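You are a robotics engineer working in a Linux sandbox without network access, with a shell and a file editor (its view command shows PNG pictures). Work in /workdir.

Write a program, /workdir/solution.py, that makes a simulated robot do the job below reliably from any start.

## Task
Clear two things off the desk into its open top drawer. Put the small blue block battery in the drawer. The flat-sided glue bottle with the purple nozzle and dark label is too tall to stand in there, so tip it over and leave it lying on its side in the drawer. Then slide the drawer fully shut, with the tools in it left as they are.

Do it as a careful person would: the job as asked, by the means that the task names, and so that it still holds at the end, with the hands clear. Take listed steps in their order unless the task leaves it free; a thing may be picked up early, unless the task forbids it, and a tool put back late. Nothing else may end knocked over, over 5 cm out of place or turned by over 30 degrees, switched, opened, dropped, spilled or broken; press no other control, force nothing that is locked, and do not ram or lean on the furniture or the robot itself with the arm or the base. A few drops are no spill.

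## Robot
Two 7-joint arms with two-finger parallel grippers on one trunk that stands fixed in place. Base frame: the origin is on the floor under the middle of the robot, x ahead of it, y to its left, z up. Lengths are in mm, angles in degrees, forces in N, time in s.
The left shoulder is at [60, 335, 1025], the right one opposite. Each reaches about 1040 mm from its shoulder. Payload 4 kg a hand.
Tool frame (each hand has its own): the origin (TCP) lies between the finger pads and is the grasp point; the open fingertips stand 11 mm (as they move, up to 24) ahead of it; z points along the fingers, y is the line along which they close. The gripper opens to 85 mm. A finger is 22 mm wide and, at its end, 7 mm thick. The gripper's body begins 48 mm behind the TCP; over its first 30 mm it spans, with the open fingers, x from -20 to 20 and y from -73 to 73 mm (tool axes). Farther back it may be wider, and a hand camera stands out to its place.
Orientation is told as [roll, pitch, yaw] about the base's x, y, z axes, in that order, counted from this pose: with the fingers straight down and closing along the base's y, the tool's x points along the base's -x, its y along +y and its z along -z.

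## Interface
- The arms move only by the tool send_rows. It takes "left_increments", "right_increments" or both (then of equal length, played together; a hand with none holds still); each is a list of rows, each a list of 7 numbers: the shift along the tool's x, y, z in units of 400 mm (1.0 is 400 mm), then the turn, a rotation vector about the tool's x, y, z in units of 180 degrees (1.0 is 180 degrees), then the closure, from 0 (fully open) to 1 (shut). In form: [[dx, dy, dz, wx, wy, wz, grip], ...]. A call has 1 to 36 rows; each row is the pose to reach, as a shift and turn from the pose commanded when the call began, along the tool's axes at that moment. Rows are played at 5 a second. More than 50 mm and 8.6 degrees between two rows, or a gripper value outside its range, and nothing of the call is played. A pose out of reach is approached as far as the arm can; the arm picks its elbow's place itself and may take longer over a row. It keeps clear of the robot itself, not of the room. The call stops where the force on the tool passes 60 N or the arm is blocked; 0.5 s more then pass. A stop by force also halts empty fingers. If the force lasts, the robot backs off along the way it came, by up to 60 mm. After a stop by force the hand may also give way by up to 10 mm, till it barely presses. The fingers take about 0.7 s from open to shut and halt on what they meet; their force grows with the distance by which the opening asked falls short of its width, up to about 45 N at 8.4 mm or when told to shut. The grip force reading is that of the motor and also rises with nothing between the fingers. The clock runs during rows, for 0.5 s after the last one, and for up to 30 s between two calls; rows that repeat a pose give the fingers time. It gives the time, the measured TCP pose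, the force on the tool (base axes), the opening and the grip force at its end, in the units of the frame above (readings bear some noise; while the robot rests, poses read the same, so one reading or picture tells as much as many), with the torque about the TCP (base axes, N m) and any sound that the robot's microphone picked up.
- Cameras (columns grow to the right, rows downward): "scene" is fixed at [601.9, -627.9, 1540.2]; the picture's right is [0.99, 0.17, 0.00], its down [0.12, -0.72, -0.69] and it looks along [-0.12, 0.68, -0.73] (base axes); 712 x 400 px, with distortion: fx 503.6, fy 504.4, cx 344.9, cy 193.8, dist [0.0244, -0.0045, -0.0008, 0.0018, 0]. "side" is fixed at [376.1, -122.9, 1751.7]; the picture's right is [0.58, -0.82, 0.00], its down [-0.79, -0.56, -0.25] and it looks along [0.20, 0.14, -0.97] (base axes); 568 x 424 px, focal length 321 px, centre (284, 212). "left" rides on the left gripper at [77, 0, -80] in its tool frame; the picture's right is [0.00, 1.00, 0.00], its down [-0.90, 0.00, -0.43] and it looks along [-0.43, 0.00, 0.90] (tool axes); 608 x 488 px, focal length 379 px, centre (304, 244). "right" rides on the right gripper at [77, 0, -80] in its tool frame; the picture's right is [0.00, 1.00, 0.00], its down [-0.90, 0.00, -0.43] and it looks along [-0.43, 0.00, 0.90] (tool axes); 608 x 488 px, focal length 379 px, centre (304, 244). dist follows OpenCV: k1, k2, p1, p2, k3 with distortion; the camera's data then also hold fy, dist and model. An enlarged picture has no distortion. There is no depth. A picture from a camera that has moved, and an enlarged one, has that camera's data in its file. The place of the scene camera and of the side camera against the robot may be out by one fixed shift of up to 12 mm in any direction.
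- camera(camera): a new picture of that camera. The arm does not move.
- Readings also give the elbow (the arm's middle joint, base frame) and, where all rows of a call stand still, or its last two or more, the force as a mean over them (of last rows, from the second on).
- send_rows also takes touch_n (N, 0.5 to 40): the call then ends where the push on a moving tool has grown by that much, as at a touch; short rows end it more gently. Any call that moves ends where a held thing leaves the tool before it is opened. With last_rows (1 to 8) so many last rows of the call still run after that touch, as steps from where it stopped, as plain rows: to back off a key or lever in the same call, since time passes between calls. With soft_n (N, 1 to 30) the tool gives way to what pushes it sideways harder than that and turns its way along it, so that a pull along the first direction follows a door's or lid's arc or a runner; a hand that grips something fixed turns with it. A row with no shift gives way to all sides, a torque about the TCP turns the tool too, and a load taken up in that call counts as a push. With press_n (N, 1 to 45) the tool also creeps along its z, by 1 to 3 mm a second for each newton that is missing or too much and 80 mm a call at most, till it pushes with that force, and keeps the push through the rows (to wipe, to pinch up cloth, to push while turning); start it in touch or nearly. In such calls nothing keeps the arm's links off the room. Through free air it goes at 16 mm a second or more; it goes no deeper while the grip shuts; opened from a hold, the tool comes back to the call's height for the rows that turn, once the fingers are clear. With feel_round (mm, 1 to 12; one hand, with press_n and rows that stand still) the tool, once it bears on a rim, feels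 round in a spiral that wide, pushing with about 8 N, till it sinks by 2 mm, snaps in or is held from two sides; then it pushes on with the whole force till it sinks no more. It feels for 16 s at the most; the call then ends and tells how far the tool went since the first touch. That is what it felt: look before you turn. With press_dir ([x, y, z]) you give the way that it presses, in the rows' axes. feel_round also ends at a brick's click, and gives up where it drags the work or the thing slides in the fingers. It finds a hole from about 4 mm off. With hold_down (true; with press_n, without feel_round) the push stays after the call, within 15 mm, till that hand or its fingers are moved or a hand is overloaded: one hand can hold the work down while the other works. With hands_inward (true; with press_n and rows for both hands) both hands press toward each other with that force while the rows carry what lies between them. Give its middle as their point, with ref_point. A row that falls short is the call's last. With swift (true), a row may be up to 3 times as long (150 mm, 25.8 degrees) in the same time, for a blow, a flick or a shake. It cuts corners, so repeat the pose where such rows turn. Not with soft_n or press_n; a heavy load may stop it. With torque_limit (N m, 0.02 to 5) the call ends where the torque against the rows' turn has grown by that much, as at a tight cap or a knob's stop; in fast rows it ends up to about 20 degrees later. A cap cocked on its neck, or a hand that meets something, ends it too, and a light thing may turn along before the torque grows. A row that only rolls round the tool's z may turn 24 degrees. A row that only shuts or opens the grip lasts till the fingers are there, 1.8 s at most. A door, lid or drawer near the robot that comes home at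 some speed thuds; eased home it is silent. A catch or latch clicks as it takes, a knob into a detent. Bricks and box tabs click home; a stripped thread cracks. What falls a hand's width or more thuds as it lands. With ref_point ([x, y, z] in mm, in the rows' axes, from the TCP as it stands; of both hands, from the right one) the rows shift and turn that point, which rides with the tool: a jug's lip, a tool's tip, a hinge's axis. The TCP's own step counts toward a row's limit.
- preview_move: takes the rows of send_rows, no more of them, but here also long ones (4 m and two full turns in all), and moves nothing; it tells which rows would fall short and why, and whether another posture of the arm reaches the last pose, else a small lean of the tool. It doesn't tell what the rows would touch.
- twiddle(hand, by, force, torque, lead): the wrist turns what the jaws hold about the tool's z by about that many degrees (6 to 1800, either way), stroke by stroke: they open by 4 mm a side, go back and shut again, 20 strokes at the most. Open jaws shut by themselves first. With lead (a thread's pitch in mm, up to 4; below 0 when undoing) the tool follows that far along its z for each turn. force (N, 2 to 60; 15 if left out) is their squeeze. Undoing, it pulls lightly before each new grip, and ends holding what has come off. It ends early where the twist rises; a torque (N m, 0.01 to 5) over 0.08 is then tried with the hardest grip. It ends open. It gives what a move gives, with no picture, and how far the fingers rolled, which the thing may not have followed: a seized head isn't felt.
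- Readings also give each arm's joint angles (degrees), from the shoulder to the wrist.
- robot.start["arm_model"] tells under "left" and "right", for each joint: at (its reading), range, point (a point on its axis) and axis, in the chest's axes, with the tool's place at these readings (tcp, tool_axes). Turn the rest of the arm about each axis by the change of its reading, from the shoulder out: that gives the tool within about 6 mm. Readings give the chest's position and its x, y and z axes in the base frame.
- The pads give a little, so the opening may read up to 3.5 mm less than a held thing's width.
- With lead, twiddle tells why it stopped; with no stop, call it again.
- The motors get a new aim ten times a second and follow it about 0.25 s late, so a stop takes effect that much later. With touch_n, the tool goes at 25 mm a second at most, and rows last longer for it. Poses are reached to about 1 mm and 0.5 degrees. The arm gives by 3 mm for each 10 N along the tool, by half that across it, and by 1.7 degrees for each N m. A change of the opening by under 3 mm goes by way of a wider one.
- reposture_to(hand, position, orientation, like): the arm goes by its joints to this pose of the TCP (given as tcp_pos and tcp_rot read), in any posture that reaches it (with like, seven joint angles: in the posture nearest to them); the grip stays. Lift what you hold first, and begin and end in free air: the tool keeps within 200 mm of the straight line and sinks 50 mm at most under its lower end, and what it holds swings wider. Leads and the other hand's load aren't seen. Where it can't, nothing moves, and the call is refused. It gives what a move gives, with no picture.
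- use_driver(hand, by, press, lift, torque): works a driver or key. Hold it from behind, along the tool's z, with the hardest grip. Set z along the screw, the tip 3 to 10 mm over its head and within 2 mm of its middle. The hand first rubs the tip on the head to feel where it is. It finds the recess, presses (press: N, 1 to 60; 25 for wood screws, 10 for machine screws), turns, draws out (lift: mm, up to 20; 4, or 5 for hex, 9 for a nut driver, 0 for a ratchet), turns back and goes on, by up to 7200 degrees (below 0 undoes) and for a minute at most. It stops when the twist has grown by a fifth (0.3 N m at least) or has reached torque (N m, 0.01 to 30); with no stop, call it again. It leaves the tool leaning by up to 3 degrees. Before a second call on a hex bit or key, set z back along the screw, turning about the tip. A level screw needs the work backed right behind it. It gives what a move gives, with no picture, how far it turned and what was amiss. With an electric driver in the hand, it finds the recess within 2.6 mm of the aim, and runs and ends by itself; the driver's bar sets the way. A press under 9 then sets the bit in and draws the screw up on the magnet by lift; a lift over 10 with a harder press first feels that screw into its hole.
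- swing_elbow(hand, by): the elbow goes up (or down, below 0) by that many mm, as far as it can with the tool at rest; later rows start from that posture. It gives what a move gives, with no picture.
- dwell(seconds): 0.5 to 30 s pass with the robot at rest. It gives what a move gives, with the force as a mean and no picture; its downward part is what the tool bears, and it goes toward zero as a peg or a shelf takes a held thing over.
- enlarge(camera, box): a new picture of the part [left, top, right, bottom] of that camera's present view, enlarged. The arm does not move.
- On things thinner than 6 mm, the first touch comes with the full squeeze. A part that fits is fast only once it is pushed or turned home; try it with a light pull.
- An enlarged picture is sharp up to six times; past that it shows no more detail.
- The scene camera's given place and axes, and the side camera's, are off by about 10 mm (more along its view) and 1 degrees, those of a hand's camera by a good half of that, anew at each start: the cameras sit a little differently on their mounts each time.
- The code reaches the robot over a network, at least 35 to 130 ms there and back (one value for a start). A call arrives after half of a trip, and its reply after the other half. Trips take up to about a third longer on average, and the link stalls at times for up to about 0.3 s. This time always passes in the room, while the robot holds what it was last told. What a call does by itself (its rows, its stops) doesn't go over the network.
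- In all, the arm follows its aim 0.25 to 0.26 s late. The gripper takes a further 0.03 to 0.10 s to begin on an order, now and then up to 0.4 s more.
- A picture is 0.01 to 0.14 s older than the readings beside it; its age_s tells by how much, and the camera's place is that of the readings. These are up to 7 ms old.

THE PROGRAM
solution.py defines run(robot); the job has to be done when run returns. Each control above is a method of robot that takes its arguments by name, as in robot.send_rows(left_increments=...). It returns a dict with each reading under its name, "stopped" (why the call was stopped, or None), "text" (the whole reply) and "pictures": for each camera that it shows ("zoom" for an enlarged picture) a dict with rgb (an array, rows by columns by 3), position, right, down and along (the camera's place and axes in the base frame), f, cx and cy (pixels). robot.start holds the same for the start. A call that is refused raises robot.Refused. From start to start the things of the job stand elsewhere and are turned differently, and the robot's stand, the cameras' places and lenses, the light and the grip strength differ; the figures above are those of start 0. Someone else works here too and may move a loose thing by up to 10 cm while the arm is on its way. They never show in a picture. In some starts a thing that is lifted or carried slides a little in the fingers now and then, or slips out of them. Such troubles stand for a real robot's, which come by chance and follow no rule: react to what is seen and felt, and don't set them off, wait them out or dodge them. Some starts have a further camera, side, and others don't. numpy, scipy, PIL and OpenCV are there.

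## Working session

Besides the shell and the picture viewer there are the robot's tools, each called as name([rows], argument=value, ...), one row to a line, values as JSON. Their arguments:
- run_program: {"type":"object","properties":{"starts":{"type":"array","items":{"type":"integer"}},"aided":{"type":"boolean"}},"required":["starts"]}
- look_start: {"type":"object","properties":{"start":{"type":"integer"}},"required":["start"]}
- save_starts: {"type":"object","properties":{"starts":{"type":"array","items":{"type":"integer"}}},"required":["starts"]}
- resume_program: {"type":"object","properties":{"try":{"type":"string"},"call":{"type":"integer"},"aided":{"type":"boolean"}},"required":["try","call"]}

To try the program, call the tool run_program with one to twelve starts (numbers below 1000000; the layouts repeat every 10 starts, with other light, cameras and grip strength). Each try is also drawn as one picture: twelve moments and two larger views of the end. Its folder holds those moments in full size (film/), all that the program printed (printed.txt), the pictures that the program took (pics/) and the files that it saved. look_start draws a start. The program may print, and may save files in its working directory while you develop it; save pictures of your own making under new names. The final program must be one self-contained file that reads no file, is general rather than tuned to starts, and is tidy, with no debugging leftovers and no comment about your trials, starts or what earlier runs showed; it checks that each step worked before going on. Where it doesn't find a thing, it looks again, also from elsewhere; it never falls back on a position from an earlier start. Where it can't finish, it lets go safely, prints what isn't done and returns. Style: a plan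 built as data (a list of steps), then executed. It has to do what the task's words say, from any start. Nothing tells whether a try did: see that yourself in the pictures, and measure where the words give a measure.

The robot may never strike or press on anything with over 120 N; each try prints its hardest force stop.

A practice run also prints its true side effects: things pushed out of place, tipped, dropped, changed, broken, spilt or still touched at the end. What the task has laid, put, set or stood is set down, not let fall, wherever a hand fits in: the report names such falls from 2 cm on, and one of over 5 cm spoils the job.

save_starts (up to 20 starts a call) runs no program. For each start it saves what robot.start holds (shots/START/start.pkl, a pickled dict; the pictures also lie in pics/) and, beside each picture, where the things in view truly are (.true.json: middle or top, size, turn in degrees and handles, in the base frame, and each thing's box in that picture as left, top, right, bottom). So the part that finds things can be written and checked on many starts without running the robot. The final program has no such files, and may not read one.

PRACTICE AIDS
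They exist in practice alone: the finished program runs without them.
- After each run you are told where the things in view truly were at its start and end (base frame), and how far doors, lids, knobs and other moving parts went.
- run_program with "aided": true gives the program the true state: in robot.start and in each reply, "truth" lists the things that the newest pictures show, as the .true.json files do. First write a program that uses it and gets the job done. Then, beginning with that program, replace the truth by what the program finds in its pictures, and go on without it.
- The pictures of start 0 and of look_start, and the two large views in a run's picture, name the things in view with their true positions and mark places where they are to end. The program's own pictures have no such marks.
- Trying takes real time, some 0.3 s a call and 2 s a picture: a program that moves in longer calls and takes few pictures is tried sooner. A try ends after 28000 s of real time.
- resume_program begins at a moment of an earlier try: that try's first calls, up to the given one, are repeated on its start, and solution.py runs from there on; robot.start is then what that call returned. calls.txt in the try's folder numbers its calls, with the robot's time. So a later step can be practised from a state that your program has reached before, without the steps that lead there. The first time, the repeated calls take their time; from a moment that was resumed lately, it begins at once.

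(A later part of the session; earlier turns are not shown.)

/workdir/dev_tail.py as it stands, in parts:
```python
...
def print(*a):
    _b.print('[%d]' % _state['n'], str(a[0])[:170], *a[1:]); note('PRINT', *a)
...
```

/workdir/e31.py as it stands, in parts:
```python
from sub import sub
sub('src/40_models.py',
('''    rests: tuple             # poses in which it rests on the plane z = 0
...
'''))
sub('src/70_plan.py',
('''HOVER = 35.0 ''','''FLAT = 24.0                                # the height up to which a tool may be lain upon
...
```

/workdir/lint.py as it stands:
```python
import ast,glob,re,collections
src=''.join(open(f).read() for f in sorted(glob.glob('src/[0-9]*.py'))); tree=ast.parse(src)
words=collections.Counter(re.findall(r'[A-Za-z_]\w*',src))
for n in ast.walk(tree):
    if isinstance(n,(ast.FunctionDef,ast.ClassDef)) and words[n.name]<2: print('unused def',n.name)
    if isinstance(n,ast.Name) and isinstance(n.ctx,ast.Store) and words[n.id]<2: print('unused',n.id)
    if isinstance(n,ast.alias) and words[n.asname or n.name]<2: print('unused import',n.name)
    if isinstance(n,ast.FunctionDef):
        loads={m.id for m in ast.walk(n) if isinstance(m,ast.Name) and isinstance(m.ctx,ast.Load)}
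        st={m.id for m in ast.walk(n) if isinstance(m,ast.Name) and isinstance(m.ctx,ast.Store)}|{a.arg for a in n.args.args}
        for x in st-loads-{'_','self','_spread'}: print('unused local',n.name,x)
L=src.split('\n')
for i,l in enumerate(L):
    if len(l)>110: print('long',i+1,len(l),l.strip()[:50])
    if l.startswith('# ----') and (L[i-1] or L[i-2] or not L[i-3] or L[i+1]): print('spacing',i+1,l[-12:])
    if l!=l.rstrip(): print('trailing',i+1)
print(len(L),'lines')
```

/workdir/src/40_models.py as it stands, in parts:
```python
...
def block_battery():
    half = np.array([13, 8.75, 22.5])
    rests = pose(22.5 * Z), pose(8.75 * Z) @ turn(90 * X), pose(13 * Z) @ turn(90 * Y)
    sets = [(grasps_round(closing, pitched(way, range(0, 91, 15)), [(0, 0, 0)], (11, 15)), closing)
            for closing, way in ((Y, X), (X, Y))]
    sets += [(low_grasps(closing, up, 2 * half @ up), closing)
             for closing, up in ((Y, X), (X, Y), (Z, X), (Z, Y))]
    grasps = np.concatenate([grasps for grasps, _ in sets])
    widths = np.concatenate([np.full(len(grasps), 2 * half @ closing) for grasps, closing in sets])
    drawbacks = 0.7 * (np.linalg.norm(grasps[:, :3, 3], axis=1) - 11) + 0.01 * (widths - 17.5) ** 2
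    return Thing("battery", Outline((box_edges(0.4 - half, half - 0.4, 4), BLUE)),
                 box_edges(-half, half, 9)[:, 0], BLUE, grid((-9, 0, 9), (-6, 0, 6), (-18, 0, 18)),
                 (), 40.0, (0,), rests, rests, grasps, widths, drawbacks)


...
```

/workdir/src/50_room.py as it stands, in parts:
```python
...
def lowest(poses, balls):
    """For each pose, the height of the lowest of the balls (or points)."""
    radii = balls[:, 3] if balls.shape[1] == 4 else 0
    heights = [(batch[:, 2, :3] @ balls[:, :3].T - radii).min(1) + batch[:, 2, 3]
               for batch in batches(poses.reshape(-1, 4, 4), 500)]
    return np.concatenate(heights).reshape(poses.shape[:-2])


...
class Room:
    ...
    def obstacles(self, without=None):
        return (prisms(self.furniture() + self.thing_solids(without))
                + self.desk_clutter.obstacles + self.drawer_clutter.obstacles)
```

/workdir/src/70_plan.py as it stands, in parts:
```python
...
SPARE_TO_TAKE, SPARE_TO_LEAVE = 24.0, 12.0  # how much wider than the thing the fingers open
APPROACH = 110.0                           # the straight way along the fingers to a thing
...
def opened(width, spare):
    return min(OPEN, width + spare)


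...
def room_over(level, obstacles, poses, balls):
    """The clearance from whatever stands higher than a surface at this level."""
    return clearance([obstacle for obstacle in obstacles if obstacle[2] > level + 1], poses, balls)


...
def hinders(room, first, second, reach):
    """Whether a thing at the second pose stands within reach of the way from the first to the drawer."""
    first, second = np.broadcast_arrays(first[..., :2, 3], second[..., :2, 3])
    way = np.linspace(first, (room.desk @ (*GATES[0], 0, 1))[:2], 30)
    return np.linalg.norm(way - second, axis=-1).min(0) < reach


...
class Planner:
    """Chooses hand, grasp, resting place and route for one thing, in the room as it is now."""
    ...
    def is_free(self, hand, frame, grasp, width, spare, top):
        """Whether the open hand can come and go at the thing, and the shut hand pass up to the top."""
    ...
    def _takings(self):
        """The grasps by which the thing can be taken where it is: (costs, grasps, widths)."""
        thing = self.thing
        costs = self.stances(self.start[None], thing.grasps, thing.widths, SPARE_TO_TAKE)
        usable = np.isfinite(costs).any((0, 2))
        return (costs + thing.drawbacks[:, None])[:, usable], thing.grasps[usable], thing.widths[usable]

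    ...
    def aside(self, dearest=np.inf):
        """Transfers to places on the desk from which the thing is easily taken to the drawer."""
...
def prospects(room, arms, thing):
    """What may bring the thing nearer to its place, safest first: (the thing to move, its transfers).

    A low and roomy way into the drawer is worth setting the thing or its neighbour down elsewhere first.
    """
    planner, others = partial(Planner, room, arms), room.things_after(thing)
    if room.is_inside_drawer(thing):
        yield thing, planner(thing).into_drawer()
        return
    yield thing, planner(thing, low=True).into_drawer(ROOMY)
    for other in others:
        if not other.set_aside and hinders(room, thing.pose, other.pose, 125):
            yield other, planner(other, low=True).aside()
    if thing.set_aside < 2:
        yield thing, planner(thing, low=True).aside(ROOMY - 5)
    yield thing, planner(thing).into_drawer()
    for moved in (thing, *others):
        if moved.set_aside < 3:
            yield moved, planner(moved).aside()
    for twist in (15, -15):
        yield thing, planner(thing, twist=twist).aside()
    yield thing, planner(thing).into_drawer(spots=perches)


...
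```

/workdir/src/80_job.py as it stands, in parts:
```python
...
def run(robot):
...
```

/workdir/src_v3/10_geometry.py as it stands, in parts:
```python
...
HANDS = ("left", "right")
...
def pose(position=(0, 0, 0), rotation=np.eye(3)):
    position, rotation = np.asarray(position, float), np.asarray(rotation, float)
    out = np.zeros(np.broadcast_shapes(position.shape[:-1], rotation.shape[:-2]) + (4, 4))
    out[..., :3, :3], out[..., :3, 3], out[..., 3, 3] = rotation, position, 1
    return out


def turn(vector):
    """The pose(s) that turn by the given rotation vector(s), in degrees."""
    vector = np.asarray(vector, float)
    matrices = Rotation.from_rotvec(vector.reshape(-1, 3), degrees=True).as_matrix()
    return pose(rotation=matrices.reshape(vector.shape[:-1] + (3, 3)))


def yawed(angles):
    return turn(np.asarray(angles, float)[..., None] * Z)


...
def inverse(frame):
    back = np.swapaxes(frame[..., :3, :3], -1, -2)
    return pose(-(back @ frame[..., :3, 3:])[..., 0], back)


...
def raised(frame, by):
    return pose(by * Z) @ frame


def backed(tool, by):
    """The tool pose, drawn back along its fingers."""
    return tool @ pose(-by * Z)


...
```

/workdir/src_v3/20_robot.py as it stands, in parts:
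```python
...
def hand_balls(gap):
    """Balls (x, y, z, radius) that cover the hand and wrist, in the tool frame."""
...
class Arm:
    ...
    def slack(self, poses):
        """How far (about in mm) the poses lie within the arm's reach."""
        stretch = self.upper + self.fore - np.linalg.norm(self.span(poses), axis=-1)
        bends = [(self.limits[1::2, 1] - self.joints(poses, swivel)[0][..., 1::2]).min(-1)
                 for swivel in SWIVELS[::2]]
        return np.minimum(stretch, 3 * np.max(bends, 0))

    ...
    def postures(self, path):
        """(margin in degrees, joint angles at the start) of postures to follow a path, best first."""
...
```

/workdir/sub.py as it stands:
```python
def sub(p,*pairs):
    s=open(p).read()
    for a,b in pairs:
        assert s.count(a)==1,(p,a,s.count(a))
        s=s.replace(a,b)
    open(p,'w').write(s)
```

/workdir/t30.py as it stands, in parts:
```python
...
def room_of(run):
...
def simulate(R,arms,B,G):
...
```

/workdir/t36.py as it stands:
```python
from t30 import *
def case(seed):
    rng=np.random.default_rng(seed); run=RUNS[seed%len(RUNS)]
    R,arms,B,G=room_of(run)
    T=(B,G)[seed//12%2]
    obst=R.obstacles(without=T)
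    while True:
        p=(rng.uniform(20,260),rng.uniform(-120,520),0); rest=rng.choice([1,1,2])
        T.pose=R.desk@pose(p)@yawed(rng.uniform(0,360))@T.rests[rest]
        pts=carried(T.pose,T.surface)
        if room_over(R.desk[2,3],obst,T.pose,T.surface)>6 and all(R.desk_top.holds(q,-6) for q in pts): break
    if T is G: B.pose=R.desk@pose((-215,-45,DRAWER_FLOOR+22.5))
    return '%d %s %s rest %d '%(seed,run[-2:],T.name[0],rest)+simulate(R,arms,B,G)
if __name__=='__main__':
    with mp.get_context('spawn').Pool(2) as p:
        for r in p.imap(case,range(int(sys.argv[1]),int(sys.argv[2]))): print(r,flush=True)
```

```bash
cd /workdir && cat o1.txt | cut -c1-170; tail -3 o2.txt | cut -c1-200
```

```text
0 40 b rest 1 B[173.  53.] G[171. 419.]: Br>in^48(6s) Gl>125,300^20(11s) Gr>in^20(5s)
1 41 b rest 1 B[143. 488.] G[ 93. 307.]: Gr>200,125^20(33s) Bl>in^48(5s) Gr>in^20(5s)
2 42 b rest 1 B[83. 71.] G[184. 405.]: Bl>in^48(7s) Gl>100,300^20(12s) Gr>in^20(6s)
3 43 b rest 1 B[41. 32.] G[ 85. 250.]: Bl>in^48(8s) Gr>in^20(6s)
4 34 b rest 2 B[246. 207.] G[ 50. 535.]: Gl>100,350^20(43s) Gl>100,350^20(47s) Gl>100,350^20(45s) Br>in^48(56s) Gl>in^20(7s)
5 35 b rest 1 B[ 33. 125.] G[173. 410.]: Bl>in^48(8s) Gl>150,150^20(14s) Gr>in^20(7s)
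6 36 b rest 2 B[149. 100.] G[ 80. 156.]: Gr>125,400^20(18s) Bl>in^48(7s) Gl>in^20(9s)
7 37 b rest 1 B[170. 454.] G[ 45. 172.]: Bl>in^48(10s) Gl>in^20(7s)
8 38 b rest 1 B[ 98. 512.] G[109. 270.]: Gl>225,375^20(33s) Bl>in^48(7s) Gl>in^20(7s)
9 39 b rest 1 B[229.  64.] G[208. 365.]: Gl>100,325^20(25s) Gl>100,325^20(23s) Gl>100,325^20(23s) FAIL
10 52 b rest 2 B[249.  13.] G[184. 404.]: Gl>100,475^20(45s) Gl>100,475^20(45s) Gl>100,475^20(44s) Br>in^48(58s) Gl>in^20(8s)
11 53 b rest 1 B[ 51. 200.] G[ 86. 249.]: Gl>125,425^20(17s) Bl>in^48(7s) Gl>in^20(6s)
12 40 g rest 1 B[-215.  -45.] G[104.  28.]: Gr>in^20(7s)
13 41 g rest 1 B[-215.  -45.] G[228. 427.]: Gl>100,175^60(16s) Gr>in^20(6s)
14 42 g rest 1 B[-215.  -45.] G[103. 363.]: Gl>in^20(6s)
15 43 g rest 1 B[-215.  -45.] G[157. -26.]: Gr>in^20(5s)
16 34 g rest 2 B[-215.  -45.] G[156. 156.]: Gr>in^20(5s)
17 35 g rest 1 B[-215.  -45.] G[223. -17.]: Gr>in^60(8s)
18 36 g rest 1 B[-215.  -45.] G[253. 241.]: Gl>175,400^20(26s) Gl>in^20(7s)
19 37 g rest 1 B[-215.  -45.] G[121. 473.]: Gl>in^20(6s)
20 38 g rest 2 B[-215.  -45.] G[ 87. 175.]: Gl>in^20(6s)
21 39 g rest 1 B[-215.  -45.] G[207. 268.]: Gl>125,275^20(15s) Gr>in^20(7s)
22 52 g rest 2 B[-215.  -45.] G[108.   8.]: Gr>in^20(7s)
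23 53 g rest 1 B[-215.  -45.] G[177. 426.]: Gl>in^20(8s)
24 40 b rest 2 B[ 99. 139.] G[171. 419.]: Br>in^48(7s) Gl>125,300^20(13s) Gr>in^20(6s)
25 41 b rest 1 B[  59. -120.] G[ 93. 307.]: Br>in^48(8s) Gr>in^20(7s)
26 42 b rest 1 B[138.  30.] G[184. 405.]: Br>in^48(8s) Gl>100,300^20(14s) Gr>in^20(6s)
27 43 b rest 2 B[187.  81.] G[ 85. 250.]: Br>in^48(8s) Gr>in^20(6s)
28 34 b rest 2 B[224. 446.] G[ 50. 535.]: Bl>in^48(7s) Gl>in^20(6s)
29 35 b rest 1 B[ 32. 204.] G[173. 410.]: Bl>in^48(9s) Gl>150,150^20(13s) Gr>in^20(6s)
30 36 b rest 1 B[208. 435.] G[ 80. 156.]: Bl>in^60(14s) Gl>in^20(6s)
31 37 b rest 1 B[237. -77.] G[ 45. 172.]: Bl>in^48(7s) Gl>in^20(7s)
32 38 b rest 1 B[185. 502.] G[109. 270.]: Bl>in^200(37s) Gr>in^20(7s)
33 39 b rest 2 B[126. 244.] G[208. 365.]: Bl>in^48(9s) Gr>in^20(6s)
34 52 b rest 2 B[228. 520.] G[184. 404.]: Gl>75,525^20(15s) Bl>in^48(6s) Gl>in^20(6s)
35 53 b rest 2 B[101. 173.] G[ 86. 249.]: Br>in^48(8s) Gr>in^20(7s)
36 40 g rest 2 B[-215.  -45.] G[184. 207.]: Gl>100,500^20(18s) Gl>in^20(7s)
37 41 g rest 1 B[-215.  -45.] G[ 97. 168.]: Gr>100,425^20(26s) Gl>in^20(6s)
38 42 g rest 1 B[-215.  -45.] G[137.  40.]: Gl>100,325^20(14s) Gl>in^20(6s)
39 43 g rest 1 B[-215.  -45.] G[ 75. 482.]: Gl>in^20(6s)
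40 34 g rest 1 B[-215.  -45.] G[195. 324.]: Gl>100,300^20(19s) Gr>in^20(6s)
41 35 g rest 2 B[-215.  -45.] G[249. 371.]: Gl>in^20(8s)
42 36 g rest 1 B[-215.  -45.] G[206. 161.]: Gl>in^20(7s)
43 37 g rest 1 B[-215.  -45.] G[177. -92.]: Gl>in^20(7s)
44 38 g rest 1 B[-215.  -45.] G[49. 45.]: Gr>in^20(7s)
45 39 g rest 1 B[-215.  -45.] G[158. 218.]: Gr>in^20(6s)
46 52 g rest 1 B[-215.  -45.] G[237. -71.]: Gr>100,450^20(23s) Gl>in^20(7s)
47 53 g rest 1 B[-215.  -45.] G[237.   4.]: Gl>100,450^60(17s) Gl>in^20(7s)
48 40 b rest 2 B[113. 261.] G[171. 419.]: Br>in^48(8s) Gl>125,300^20(13s) Gr>in^20(6s)
49 41 b rest 1 B[ 177. -111.] G[ 93. 307.]: Br>in^48(8s) Gr>in^20(7s)
50 42 b rest 1 B[ 77. 294.] G[184. 405.]: Bl>in^48(8s) Gl>100,300^20(13s) Gr>in^20(6s)
51 43 b rest 1 B[246.  77.] G[ 85. 250.]: Gr>75,150^20(24s) Gr>75,150^20(23s) Gr>75,150^20(23s) FAIL
52 34 b rest 1 B[168. 248.] G[ 50. 535.]: Bl>in^48(7s) Gl>in^20(7s)
53 35 b rest 1 B[ 45. 307.] G[173. 410.]: Br>in^48(9s) Gl>150,150^20(15s) Gr>in^20(6s)
54 36 b rest 1 B[ 73. 212.] G[ 80. 156.]: Gl>150,425^60(22s) Bl>in^48(6s) Gl>in^20(6s)
55 37 b rest 1 B[220. 437.] G[ 45. 172.]: Bl>in^48(7s) Gl>in^20(5s)
56 38 b rest 2 B[ 194. -109.] G[109. 270.]: Br>in^48(8s) Gr>in^20(5s)
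57 39 b rest 2 B[184. 180.] G[208. 365.]: Bl>in^48(7s) Gr>in^20(5s)
58 52 b rest 2 B[ 94. 443.] G[184. 404.]: Bl>in^48(7s) Gl>100,475^20(10s) Gl>in^20(5s)
59 53 b rest 1 B[161. 409.] G[ 86. 249.]: Gl>75,525^20(16s) Bl>in^48(5s) Gl>in^20(6s)
60 40 g rest 2 B[-215.  -45.] G[  98. -103.]: Gr>75,225^20(48s) Gl>in^20(6s)
61 41 g rest 2 B[-215.  -45.] G[124. 518.]: Gl>125,450^20(17s) Gl>in^20(5s)
62 42 g rest 2 B[-215.  -45.] G[166. 359.]: Gl>in^20(5s)
63 43 g rest 2 B[-215.  -45.] G[154. 515.]: FAIL
64 34 g rest 1 B[-215.  -45.] G[246. 215.]: Gl>100,150^20(17s) Gr>in^20(6s)
65 35 g rest 2 B[-215.  -45.] G[110. 428.]: Gl>in^20(8s)
66 36 g rest 1 B[-215.  -45.] G[133. 423.]: Gl>in^20(6s)
67 37 g rest 1 B[-215.  -45.] G[119. -39.]: Gl>in^20(6s)
68 38 g rest 1 B[-215.  -45.] G[136. 423.]: Gl>in^20(8s)
69 39 g rest 2 B[-215.  -45.] G[159. 217.]: Gl>in^20(7s)
70 52 g rest 1 B[-215.  -45.] G[111. 343.]: Gl>125,475^20(19s) Gl>in^20(7s)
71 53 g rest 1 B[-215.  -45.] G[ 81. 218.]: Gl>in^20(7s)
```

```bash
cd /workdir && cat > t37.py <<'EOF'
from t36 import *
import t36
def show(R,arms,B,G):
    T=(B,G)[seed//12%2]
    D=inverse(R.desk); print(seed,T.name,np.round((D@T.pose)[:2,3]),'z axis',(D@T.pose)[:3,2]*10)
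    P=Planner(R,arms,T); c,g,w=P._takings(); print('  ',len(g),np.sort(c.ravel())[:8])
    for i in np.argsort(c.ravel())[:7]:
        h,k=divmod(i,len(g))
        if not np.isfinite(c.ravel()[i]): break
        tool=T.pose@g[k]
        print('   ',HANDS[h],w[k],tool[:3,2]*10,tool[2,0].round(1),'slack',arms[HANDS[h]].slack(tool).round(),'posture',round(arms[HANDS[h]].postures([backed(tool,APPROACH),tool])[0][0]),'free',P.is_free(HANDS[h],T.pose,g[k],w[k],SPARE_TO_TAKE,raised(tool,40)))
    if not len(g):
        tools=T.pose@T.grasps; lv=R.desk[2,3]
        rows=[]
        for k in np.flatnonzero(tools[:,2,2]<0.01):
            balls=hand_balls(opened(T.widths[k],SPARE_TO_TAKE))
            h=min(lowest(tools[k],balls),lowest(tools[k],hand_balls(T.widths[k])))-lv
            sl=max(float(arms[x].slack(tools[k])) for x in HANDS)
            if h>-5: rows.append((round(sl),T.widths[k],round(float(h)),round(float(room_over(lv,P.obstacles,tools[k],balls))),tools[k][:3,2]*10))
        for r in sorted(rows,key=lambda r:-r[0])[:6]: print('     slack,w,h,room',*r)
    return ''
t36.simulate=show
for seed in map(int,sys.argv[1:]): t36.case(seed)
EOF
python t37.py 4 10 9 51 63
```

```text
4 battery [246. 207.] z axis [8.7 4.9 0. ]
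   1 [12.3  inf]
    right 17.5 [ 7.6  4.2 -5. ] 0.9 slack 37.0 posture 50 free True
10 battery [249.  13.] z axis [5.9 8.1 0. ]
   2 [21.3 31.2  inf  inf]
    right 17.5 [ 5.1  7.  -5. ] 0.9 slack 14.0 posture 50 free True
    left 45.0 [ 7.  -5.1 -5. ] 0.9 slack 19.0 posture 50 free True
9 battery [229.  64.] z axis [-9.9 -1.7  0. ]
   0 []
     slack,w,h,room 164 26.0 -5 0 [ 8.5  1.5 -5. ]
     slack,w,h,room 164 26.0 4 0 [ 8.5  1.5 -5. ]
     slack,w,h,room 121 26.0 -5 0 [ 7.   1.2 -7.1]
     slack,w,h,room 121 26.0 -5 0 [ 7.   1.2 -7.1]
     slack,w,h,room 120 26.0 4 0 [ 7.   1.2 -7.1]
     slack,w,h,room 120 26.0 4 0 [ 7.   1.2 -7.1]
51 battery [246.  77.] z axis [ 9.9 -1.7  0. ]
   0 []
     slack,w,h,room 43 26.0 4 0 [ 8.5 -1.5 -5. ]
     slack,w,h,room 5 26.0 4 7 [ 7.  -1.2 -7.1]
     slack,w,h,room 5 26.0 4 7 [ 7.  -1.2 -7.1]
     slack,w,h,room -50 26.0 4 14 [ 4.9 -0.9 -8.7]
     slack,w,h,room -50 26.0 4 14 [ 4.9 -0.9 -8.7]
     slack,w,h,room -99 45.0 -4 0 [ 1.5  8.5 -5. ]
63 glue bottle [154. 515.] z axis [  0.3 -10.    0. ]
   0 []
     slack,w,h,room -53 66.0 7 60 [-0.   1.4 -9.9]
     slack,w,h,room -53 66.0 7 60 [-0.   1.4 -9.9]
     slack,w,h,room -54 66.0 8 60 [ -0.  -0. -10.]
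     slack,w,h,room -54 66.0 8 60 [ -0.  -0. -10.]
     slack,w,h,room -54 66.0 8 60 [ -0.  -0. -10.]
     slack,w,h,room -54 66.0 8 60 [ -0.  -0. -10.]
```

```bash
cd /workdir && python - <<'EOF'
from sub import sub
sub('src/70_plan.py',('''    for moved in (thing, *others):
        if moved.set_aside < 3:
            yield moved, planner(moved).aside()
''','''    for moved in (thing, *others):
        if moved.set_aside < 3 and hinders(room, thing.pose, moved.pose, 250):
            yield moved, planner(moved).aside()
'''))
sub('src/40_models.py',('''(), 40.0, (0,), rests, rests,''','''(), 40.0, (0,), rests, (*rests, rests[0] @ turn(180 * X)),'''))
EOF
python lint.py; cat > t38.py <<'EOF'
from t30 import *
def case(seed):
    rng=np.random.default_rng(seed); run=['017_start42','017_start43','016_start34','016_start37','017_start41','017_start53'][seed%6]
    R,arms,B,G=room_of(run); D=inverse(R.desk)
    if hinders(R,B.pose,G.pose,125): G.pose=R.desk@pose((100,490,60))@yawed(140); G.set_aside=1
    obst=R.obstacles(without=B); p0=(D@B.pose)[:3,3]*(1,1,0)
    while True:
        p=p0+(*rng.normal(0,45,2),0); rest=rng.choice([1,1,2])
        B.pose=R.desk@pose(p)@yawed(rng.uniform(0,360))@B.rests[rest]
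        if room_over(R.desk[2,3],obst,B.pose,B.surface)>2: break
    return '%d %s rest %d '%(seed,run[-2:],rest)+simulate(R,arms,B,G)
if __name__=='__main__':
    with mp.get_context('spawn').Pool(2) as p:
        for r in p.imap(case,range(int(sys.argv[1]),int(sys.argv[2]))): print(r,flush=True)
EOF
export OMP_NUM_THREADS=1 OPENBLAS_NUM_THREADS=1; (J=2 python t30.py; timeout 2400 python t38.py 0 60) > o1.txt 2>o2.txt
```

```text
unused def run
1749 lines
Still running in the background as job /tmp/bash_jobs.1000/f4d5b052568a (pid 32224).
```

```bash
cd /workdir; cat /tmp/bash_jobs.1000/f4d5b052568a/rc; cat o1.txt | cut -c1-220 | head -120; cat build.sh
```

```text
0
017_start40 B[ 11. 336.] G[171. 419.]: Bl>in^48(9s) Gl>125,300^20(15s) Gr>in^20(6s)
017_start41 B[173. 324.] G[ 93. 307.]: Gl>100,500^20(18s) Bl>in^48(7s) Gl>in^20(7s)
017_start42 B[206. 317.] G[184. 405.]: Gl>100,475^20(15s) Bl>in^48(7s) Gl>in^20(6s)
017_start43 B[213. 342.] G[ 85. 250.]: Gl>100,475^20(40s) Bl>in^48(6s) Gl>in^20(5s)
016_start34 B[217. 447.] G[ 50. 535.]: Bl>in^48(7s) Gl>in^20(6s)
016_start35 B[138. 262.] G[173. 410.]: Bl>in^48(8s) Gl>150,150^20(12s) Gr>in^20(6s)
016_start36 B[ 83. 294.] G[ 80. 156.]: Bl>in^60(14s) Gl>in^20(6s)
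016_start37 B[194. 373.] G[ 45. 172.]: Bl>in^48(8s) Gl>in^20(6s)
016_start38 B[ 28. 210.] G[109. 270.]: Bl>in^48(7s) Gr>in^20(6s)
016_start39 B[ 19. 114.] G[208. 365.]: Br>in^48(9s) Gr>in^20(5s)
017_start52 B[205. 316.] G[184. 404.]: Gl>100,475^20(14s) Bl>in^48(6s) Gl>in^20(6s)
017_start53 B[214. 341.] G[ 86. 249.]: Gl>100,500^20(42s) Bl>in^48(7s) Gl>in^20(7s)
0 42 rest 1 B[211. 311.] G[100. 490.]: Gl>100,150^20(24s) Gr>100,150^20(22s) FAIL
1 43 rest 1 B[228. 379.] G[100. 490.]: Bl>in^48(8s) Gl>in^20(7s)
2 34 rest 1 B[226. 423.] G[ 50. 535.]: Bl>in^48(7s) Gl>in^20(6s)
3 37 rest 2 B[173. 363.] G[100. 490.]: Bl>in^48(9s) Gl>in^20(7s)
4 41 rest 2 B[143. 317.] G[100. 490.]: Br>in^48(8s) Gl>in^20(7s)
5 53 rest 1 B[178. 282.] G[100. 490.]: Bl>in^48(7s) Gl>in^20(6s)
6 42 rest 2 B[253. 396.] G[100. 490.]: Gl>100,300^20(18s) Bl>in^100(26s) Gr>in^20(5s)
7 43 rest 1 B[213. 355.] G[100. 490.]: Bl>in^48(7s) Gl>in^20(6s)
8 34 rest 1 B[139. 387.] G[ 50. 535.]: Bl>in^48(7s) Gl>in^20(5s)
9 37 rest 1 B[158. 384.] G[100. 490.]: Bl>in^48(8s) Gl>in^20(6s)
10 41 rest 2 B[123. 292.] G[100. 490.]: Br>in^48(6s) Gl>in^20(5s)
11 53 rest 1 B[216. 402.] G[100. 490.]: Bl>in^200(29s) Gl>in^20(6s)
12 42 rest 1 B[206. 364.] G[100. 490.]: Bl>in^48(7s) Gl>in^20(6s)
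13 43 rest 1 B[295. 203.] G[100. 490.]: FAIL
14 34 rest 1 B[249. 403.] G[ 50. 535.]: Bl>100,325^48(17s) Bl>in^48(8s) Gl>in^20(6s)
15 37 rest 1 B[129. 331.] G[100. 490.]: Bl>in^48(8s) Gl>in^20(6s)
16 41 rest 2 B[146. 353.] G[100. 490.]: Bl>in^48(6s) Gl>in^20(7s)
17 53 rest 1 B[264. 357.] G[100. 490.]: Gl>100,475^20(18s) Gl>100,475^20(18s) FAIL
18 42 rest 2 B[186. 266.] G[100. 490.]: Gl>100,475^20(21s) Gl>100,475^20(20s) FAIL
19 43 rest 1 B[196. 387.] G[100. 490.]: Bl>in^48(6s) Gl>in^20(6s)
20 34 rest 2 B[201. 501.] G[ 50. 535.]: Gl>100,325^20(18s) Bl>in^200(70s) Gl>in^20(6s)
21 37 rest 1 B[210. 441.] G[100. 490.]: Bl>in^48(6s) Gl>in^20(6s)
22 41 rest 2 B[110. 270.] G[100. 490.]: Br>in^48(7s) Gl>in^20(7s)
23 53 rest 1 B[239. 351.] G[100. 490.]: Gl>100,500^20(37s) Gl>100,500^20(33s) Bl>in^48(35s) Gl>in^20(11s)
24 42 rest 2 B[267. 332.] G[100. 490.]: Bl>in^48(5s) Gl>in^20(6s)
25 43 rest 1 B[229. 342.] G[100. 490.]: Gl>100,475^20(34s) Gl>100,475^20(38s) FAIL
26 34 rest 1 B[131. 311.] G[ 50. 535.]: Bl>in^48(6s) Gl>in^20(6s)
27 37 rest 2 B[250. 408.] G[100. 490.]: Bl>in^48(6s) Gl>in^20(8s)
28 41 rest 2 B[118. 330.] G[100. 490.]: Bl>in^48(6s) Gl>in^20(7s)
29 53 rest 1 B[197. 344.] G[100. 490.]: Bl>in^48(7s) Gl>in^20(7s)
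30 42 rest 1 B[277. 350.] G[100. 490.]: Gl>100,275^20(31s) Gl>100,275^20(19s) Bl>100,475^48(24s) Bl>in^200(41s) Gr>in^20(8s)
31 43 rest 1 B[195. 354.] G[100. 490.]: Bl>in^48(5s) Gl>in^20(6s)
32 34 rest 1 B[258. 480.] G[ 50. 535.]: Bl>in^48(6s) Gl>in^20(7s)
33 37 rest 2 B[212. 348.] G[100. 490.]: Bl>in^48(9s) Gl>in^20(8s)
34 41 rest 1 B[171. 268.] G[100. 490.]: Bl>in^48(9s) Gl>in^20(9s)
35 53 rest 2 B[163. 376.] G[100. 490.]: Bl>in^48(7s) Gl>in^20(7s)
36 42 rest 1 B[156. 304.] G[100. 490.]: Br>in^48(7s) Gl>in^20(7s)
37 43 rest 1 B[253. 321.] G[100. 490.]: Bl>in^48(7s) Gl>in^20(8s)
38 34 rest 2 B[238. 515.] G[ 50. 535.]: Gl>100,325^20(23s) Bl>in^200(71s) Gl>in^20(7s)
39 37 rest 2 B[195. 386.] G[100. 490.]: Bl>in^48(9s) Gl>in^20(7s)
40 41 rest 1 B[121. 276.] G[100. 490.]: Bl>in^48(8s) Gl>in^20(8s)
41 53 rest 2 B[159. 353.] G[100. 490.]: Bl>in^48(7s) Gl>in^20(8s)
42 42 rest 2 B[118. 258.] G[100. 490.]: Bl>in^48(7s) Gl>in^20(8s)
43 43 rest 1 B[224. 372.] G[100. 490.]: Bl>in^48(8s) Gl>in^20(8s)
44 34 rest 1 B[255. 473.] G[ 50. 535.]: Gl>100,325^20(24s) Bl>in^200(71s) Gl>in^20(8s)
45 37 rest 1 B[173. 345.] G[100. 490.]: Bl>in^48(9s) Gl>in^20(8s)
46 41 rest 1 B[150. 379.] G[100. 490.]: Bl>in^48(8s) Gl>in^20(8s)
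47 53 rest 1 B[184. 346.] G[100. 490.]: Bl>in^48(8s) Gl>in^20(8s)
48 42 rest 2 B[192. 377.] G[100. 490.]: Gl>100,175^20(85s) Bl>in^48(7s) Gr>in^20(7s)
49 43 rest 1 B[238. 404.] G[100. 490.]: Gl>100,125^20(42s) Bl>in^48(7s) Gr>in^20(7s)
50 34 rest 2 B[239. 425.] G[ 50. 535.]: Bl>in^48(8s) Gl>in^20(7s)
51 37 rest 1 B[168. 345.] G[100. 490.]: Bl>in^48(8s) Gl>in^20(7s)
52 41 rest 1 B[135. 335.] G[100. 490.]: Bl>in^48(7s) Gl>in^20(7s)
53 53 rest 2 B[219. 305.] G[100. 490.]: Gl>100,475^20(22s) Gl>100,475^20(21s) FAIL
54 42 rest 1 B[162. 308.] G[100. 490.]: Bl>in^48(7s) Gl>in^20(7s)
55 43 rest 1 B[157. 344.] G[100. 490.]: Bl>in^48(7s) Gl>in^20(7s)
56 34 rest 2 B[179. 461.] G[ 50. 535.]: Gl>100,275^20(24s) Bl>in^200(67s) Gr>in^20(7s)
57 37 rest 2 B[209. 394.] G[100. 490.]: Bl>in^48(8s) Gl>in^20(8s)
58 41 rest 2 B[147. 329.] G[100. 490.]: Bl>in^48(8s) Gl>in^20(9s)
59 53 rest 1 B[169. 413.] G[100. 490.]: Bl>in^48(8s) Gl>in^20(8s)
cd /workdir; cat src/[0-9]*.py dev_tail.py > solution.py; python -m pyflakes solution.py 2>/dev/null; python -c "import solution"
```

```bash
cd /workdir; sh build.sh; python lint.py; wc -l solution.py; cat dev_tail.py; ls; ls runs 2>/dev/null | tail -5
```

```text
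unused def run
1749 lines
1818 solution.py


np.set_printoptions(precision=1, suppress=True, linewidth=200)
import pickle as _pk, sys as _sys, builtins as _b, time as _time
_rec = []
_state = {'n': 0}
def note(*a):
    with open('log.txt', 'a') as f: _b.print('[%d]' % _state['n'], *a, file=f)
def print(*a):
    _b.print('[%d]' % _state['n'], str(a[0])[:170], *a[1:]); note('PRINT', *a)
_call0 = Driver._call
def _call1(self, control, **k):
    try:
        r = _call0(self, control, **k)
    except Setback as e:
        note('REFUSED', control, e); raise
    _state['n'] += 1
    f = _sys._getframe(1); names = []
    while f and len(names) < 5:
        if f.f_code.co_name != '_w': names.append(f.f_code.co_name)
        f = f.f_back
    with open('replies.txt', 'a') as o: _b.print('[%d]' % _state['n'], control, '<'.join(names), {a: (b if 'incre' not in a else len(b)) for a, b in k.items()}, '\n   ', r.get('text', '').replace('\n', ' | '), file=o)
    return r
Driver._call = _call1
def _snap2(self, hand):
    pic = self.driver.picture(hand)
    view = View(pic, hand, self.driver.gap(hand)); view.correct(self.errors[hand])
    f = _sys._getframe(1); hold = None
    if f.f_code.co_name == 'has_slid': hold = f.f_locals['thing'].name, f.f_locals['transfer'].grasp
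    _rec.append(dict(pic=dict(pic), hand=hand, gap=self.driver.gap(hand), tag=f.f_code.co_name, tool=self.driver.tool(hand), t=self.driver.readings['t'], n=_state['n'],
                     poses=[t.pose for t in self.room.things], hold=hold, desk=self.room.desk, drawer=self.room.drawer))
    _state['job'] = self
    return view
Job.snap = _snap2
def _after(owner, name, fn):
    f0 = owner[name] if isinstance(owner, dict) else getattr(owner, name)
    def _w(*a, **k):
        r = f0(*a, **k)
        try: fn(r, *a, **k)
        except Exception as e: note('hook error', name, repr(e))
        return r
    if isinstance(owner, dict): owner[name] = _w
    else: setattr(owner, name, _w)
_G = globals()
def _p(P): return None if P is None else (np.round(P[:3, 3], 1), np.round(P[:3, 2], 2) * 10)
_after(_G, 'mounting_errors', lambda r, v: note('doubts', np.round(list(r[1].values()), 2) * 10))
_after(_G, 'find_desk', lambda r, v, rough: note('desk', rough, r[0][:3, 3], r[1][:3, 3], 'q %.2f' % r[2]))
_after(_G, 'locate', lambda r, t, v, s: note('locate', t.name, len(v), '%.2f' % r[1], *(_p(r[0]) or ()), t.pose is not None and r[0] is not None and np.round(apart(t.pose, r[0]), 1)))
def _conf(r, j, t, v):
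    _, seen, whole = t.outline.evidence(t.pose[None], v, 1.5)[:, 0]
    found, fit = t.outline.fitted(t.pose, [v], (3, 3, 0, 0, 0, 4))
    note('  confirm', t.name, 'seen %.2f' % (seen / whole), 'sight', j.room.in_sight(t, v.eye), 'fit %.2f' % fit, 'colour', colour_share(t, found, [v]), np.round(apart(t.pose, found), 1))
_after(Job, 'confirm', _conf)
def _tr(j, t): return '%s w%.0f grasp %s %s cam %.1f goal %s %s lift %.0f' % (t.hand, t.width, np.round(t.grasp[:3, 3]), np.round(t.grasp[:3, 2], 1), t.grasp[2, 0], np.round((inverse(j.room.desk) @ t.goal)[:3, 3]), np.round((inverse(j.room.desk) @ t.goal)[:3, 2], 1), t.route[0][2, 3] - 750)
_after(Job, 'take', lambda r, j, t, ts: note('took', t.name, r and (_tr(j, r), j.driver.gap(r.hand), j.driver.readings[r.hand + '_finger_force'])))
_after(Job, 'has_slid', lambda r, j, t, tr: note('  slid', r, np.round(np.r_[difference(j.driver.tool(tr.hand) @ inverse(tr.grasp), t.pose)], 1), 'gap', j.driver.gap(tr.hand)))
_after(Job, 'reroute', lambda r, j, t, tr, g: note('reroute', r, _tr(j, tr), len(tr.route)))
_after(Job, 'lower', lambda r, j, t, tr: note('lowered', np.round(j.driver.tool(tr.hand)[:3, 3] - tr.end[:3, 3], 1)))
_after(Job, 'deliver', lambda r, j, t, tr: note('delivered', t.name, 'fell', t.fell, *_p(t.pose)))
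_after(Job, 'slide', lambda r, j, o: note('slid drawer', r, '%.1f' % j.room.opening))
_after(Job, 'widen', lambda r, j: note('widened %.1f' % j.room.opening, 'best bottle room %.1f' % (100 / drawer_spots(j.room, j.bottle)[1].min())))
_after(Driver, 'reposture', lambda r, d, h, t, l: note('  reposture', h, r))
_run = run
def run(robot):
    _state['n'] = 0; _rec.clear(); t0 = _time.process_time()
    try: _run(robot)
    finally:
        j = _state.get('job')
        note('cpu', round(_time.process_time() - t0), 't', j and j.driver.readings['t'])
        _pk.dump(dict(rec=_rec, errors=j and j.errors), open('rec.pkl', 'wb'))
ana.py
ana2.py
base.py
build.sh
cam.py
dev.py
dev_faults.py
dev_perch.py
dev_tail.py
e30.py
e31.py
e_left0.npy
elbows.py
errs.pkl
geo.py
inhand.py
lint.py
mont.py
msgs.py
o1.txt
o2.txt
ortho.py
pics
runs
sfm.py
sheet.py
shots
show.py
solution.py
src
src_v1
src_v2
src_v3
start0
sub.py
survey_main.py
swv.py
t0.py
t1.py
t10.py
t11.py
t12.py
t13.py
t14.py
t15.py
t16.py
t17.py
t18.py
t19.py
t2.py
t20.py
t21.py
t22.py
t23.py
t24.py
t25.py
t26.py
t27.py
t28.py
t3.py
t30.py
t31.py
t32.py
t33.py
t34.py
t35.py
t36.py
t37.py
t38.py
t4.py
t5.py
t6.py
t7.py
t8.py
t9.py
viz
018_start63
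018_start73
019_start6
019_start8
019_start9
```

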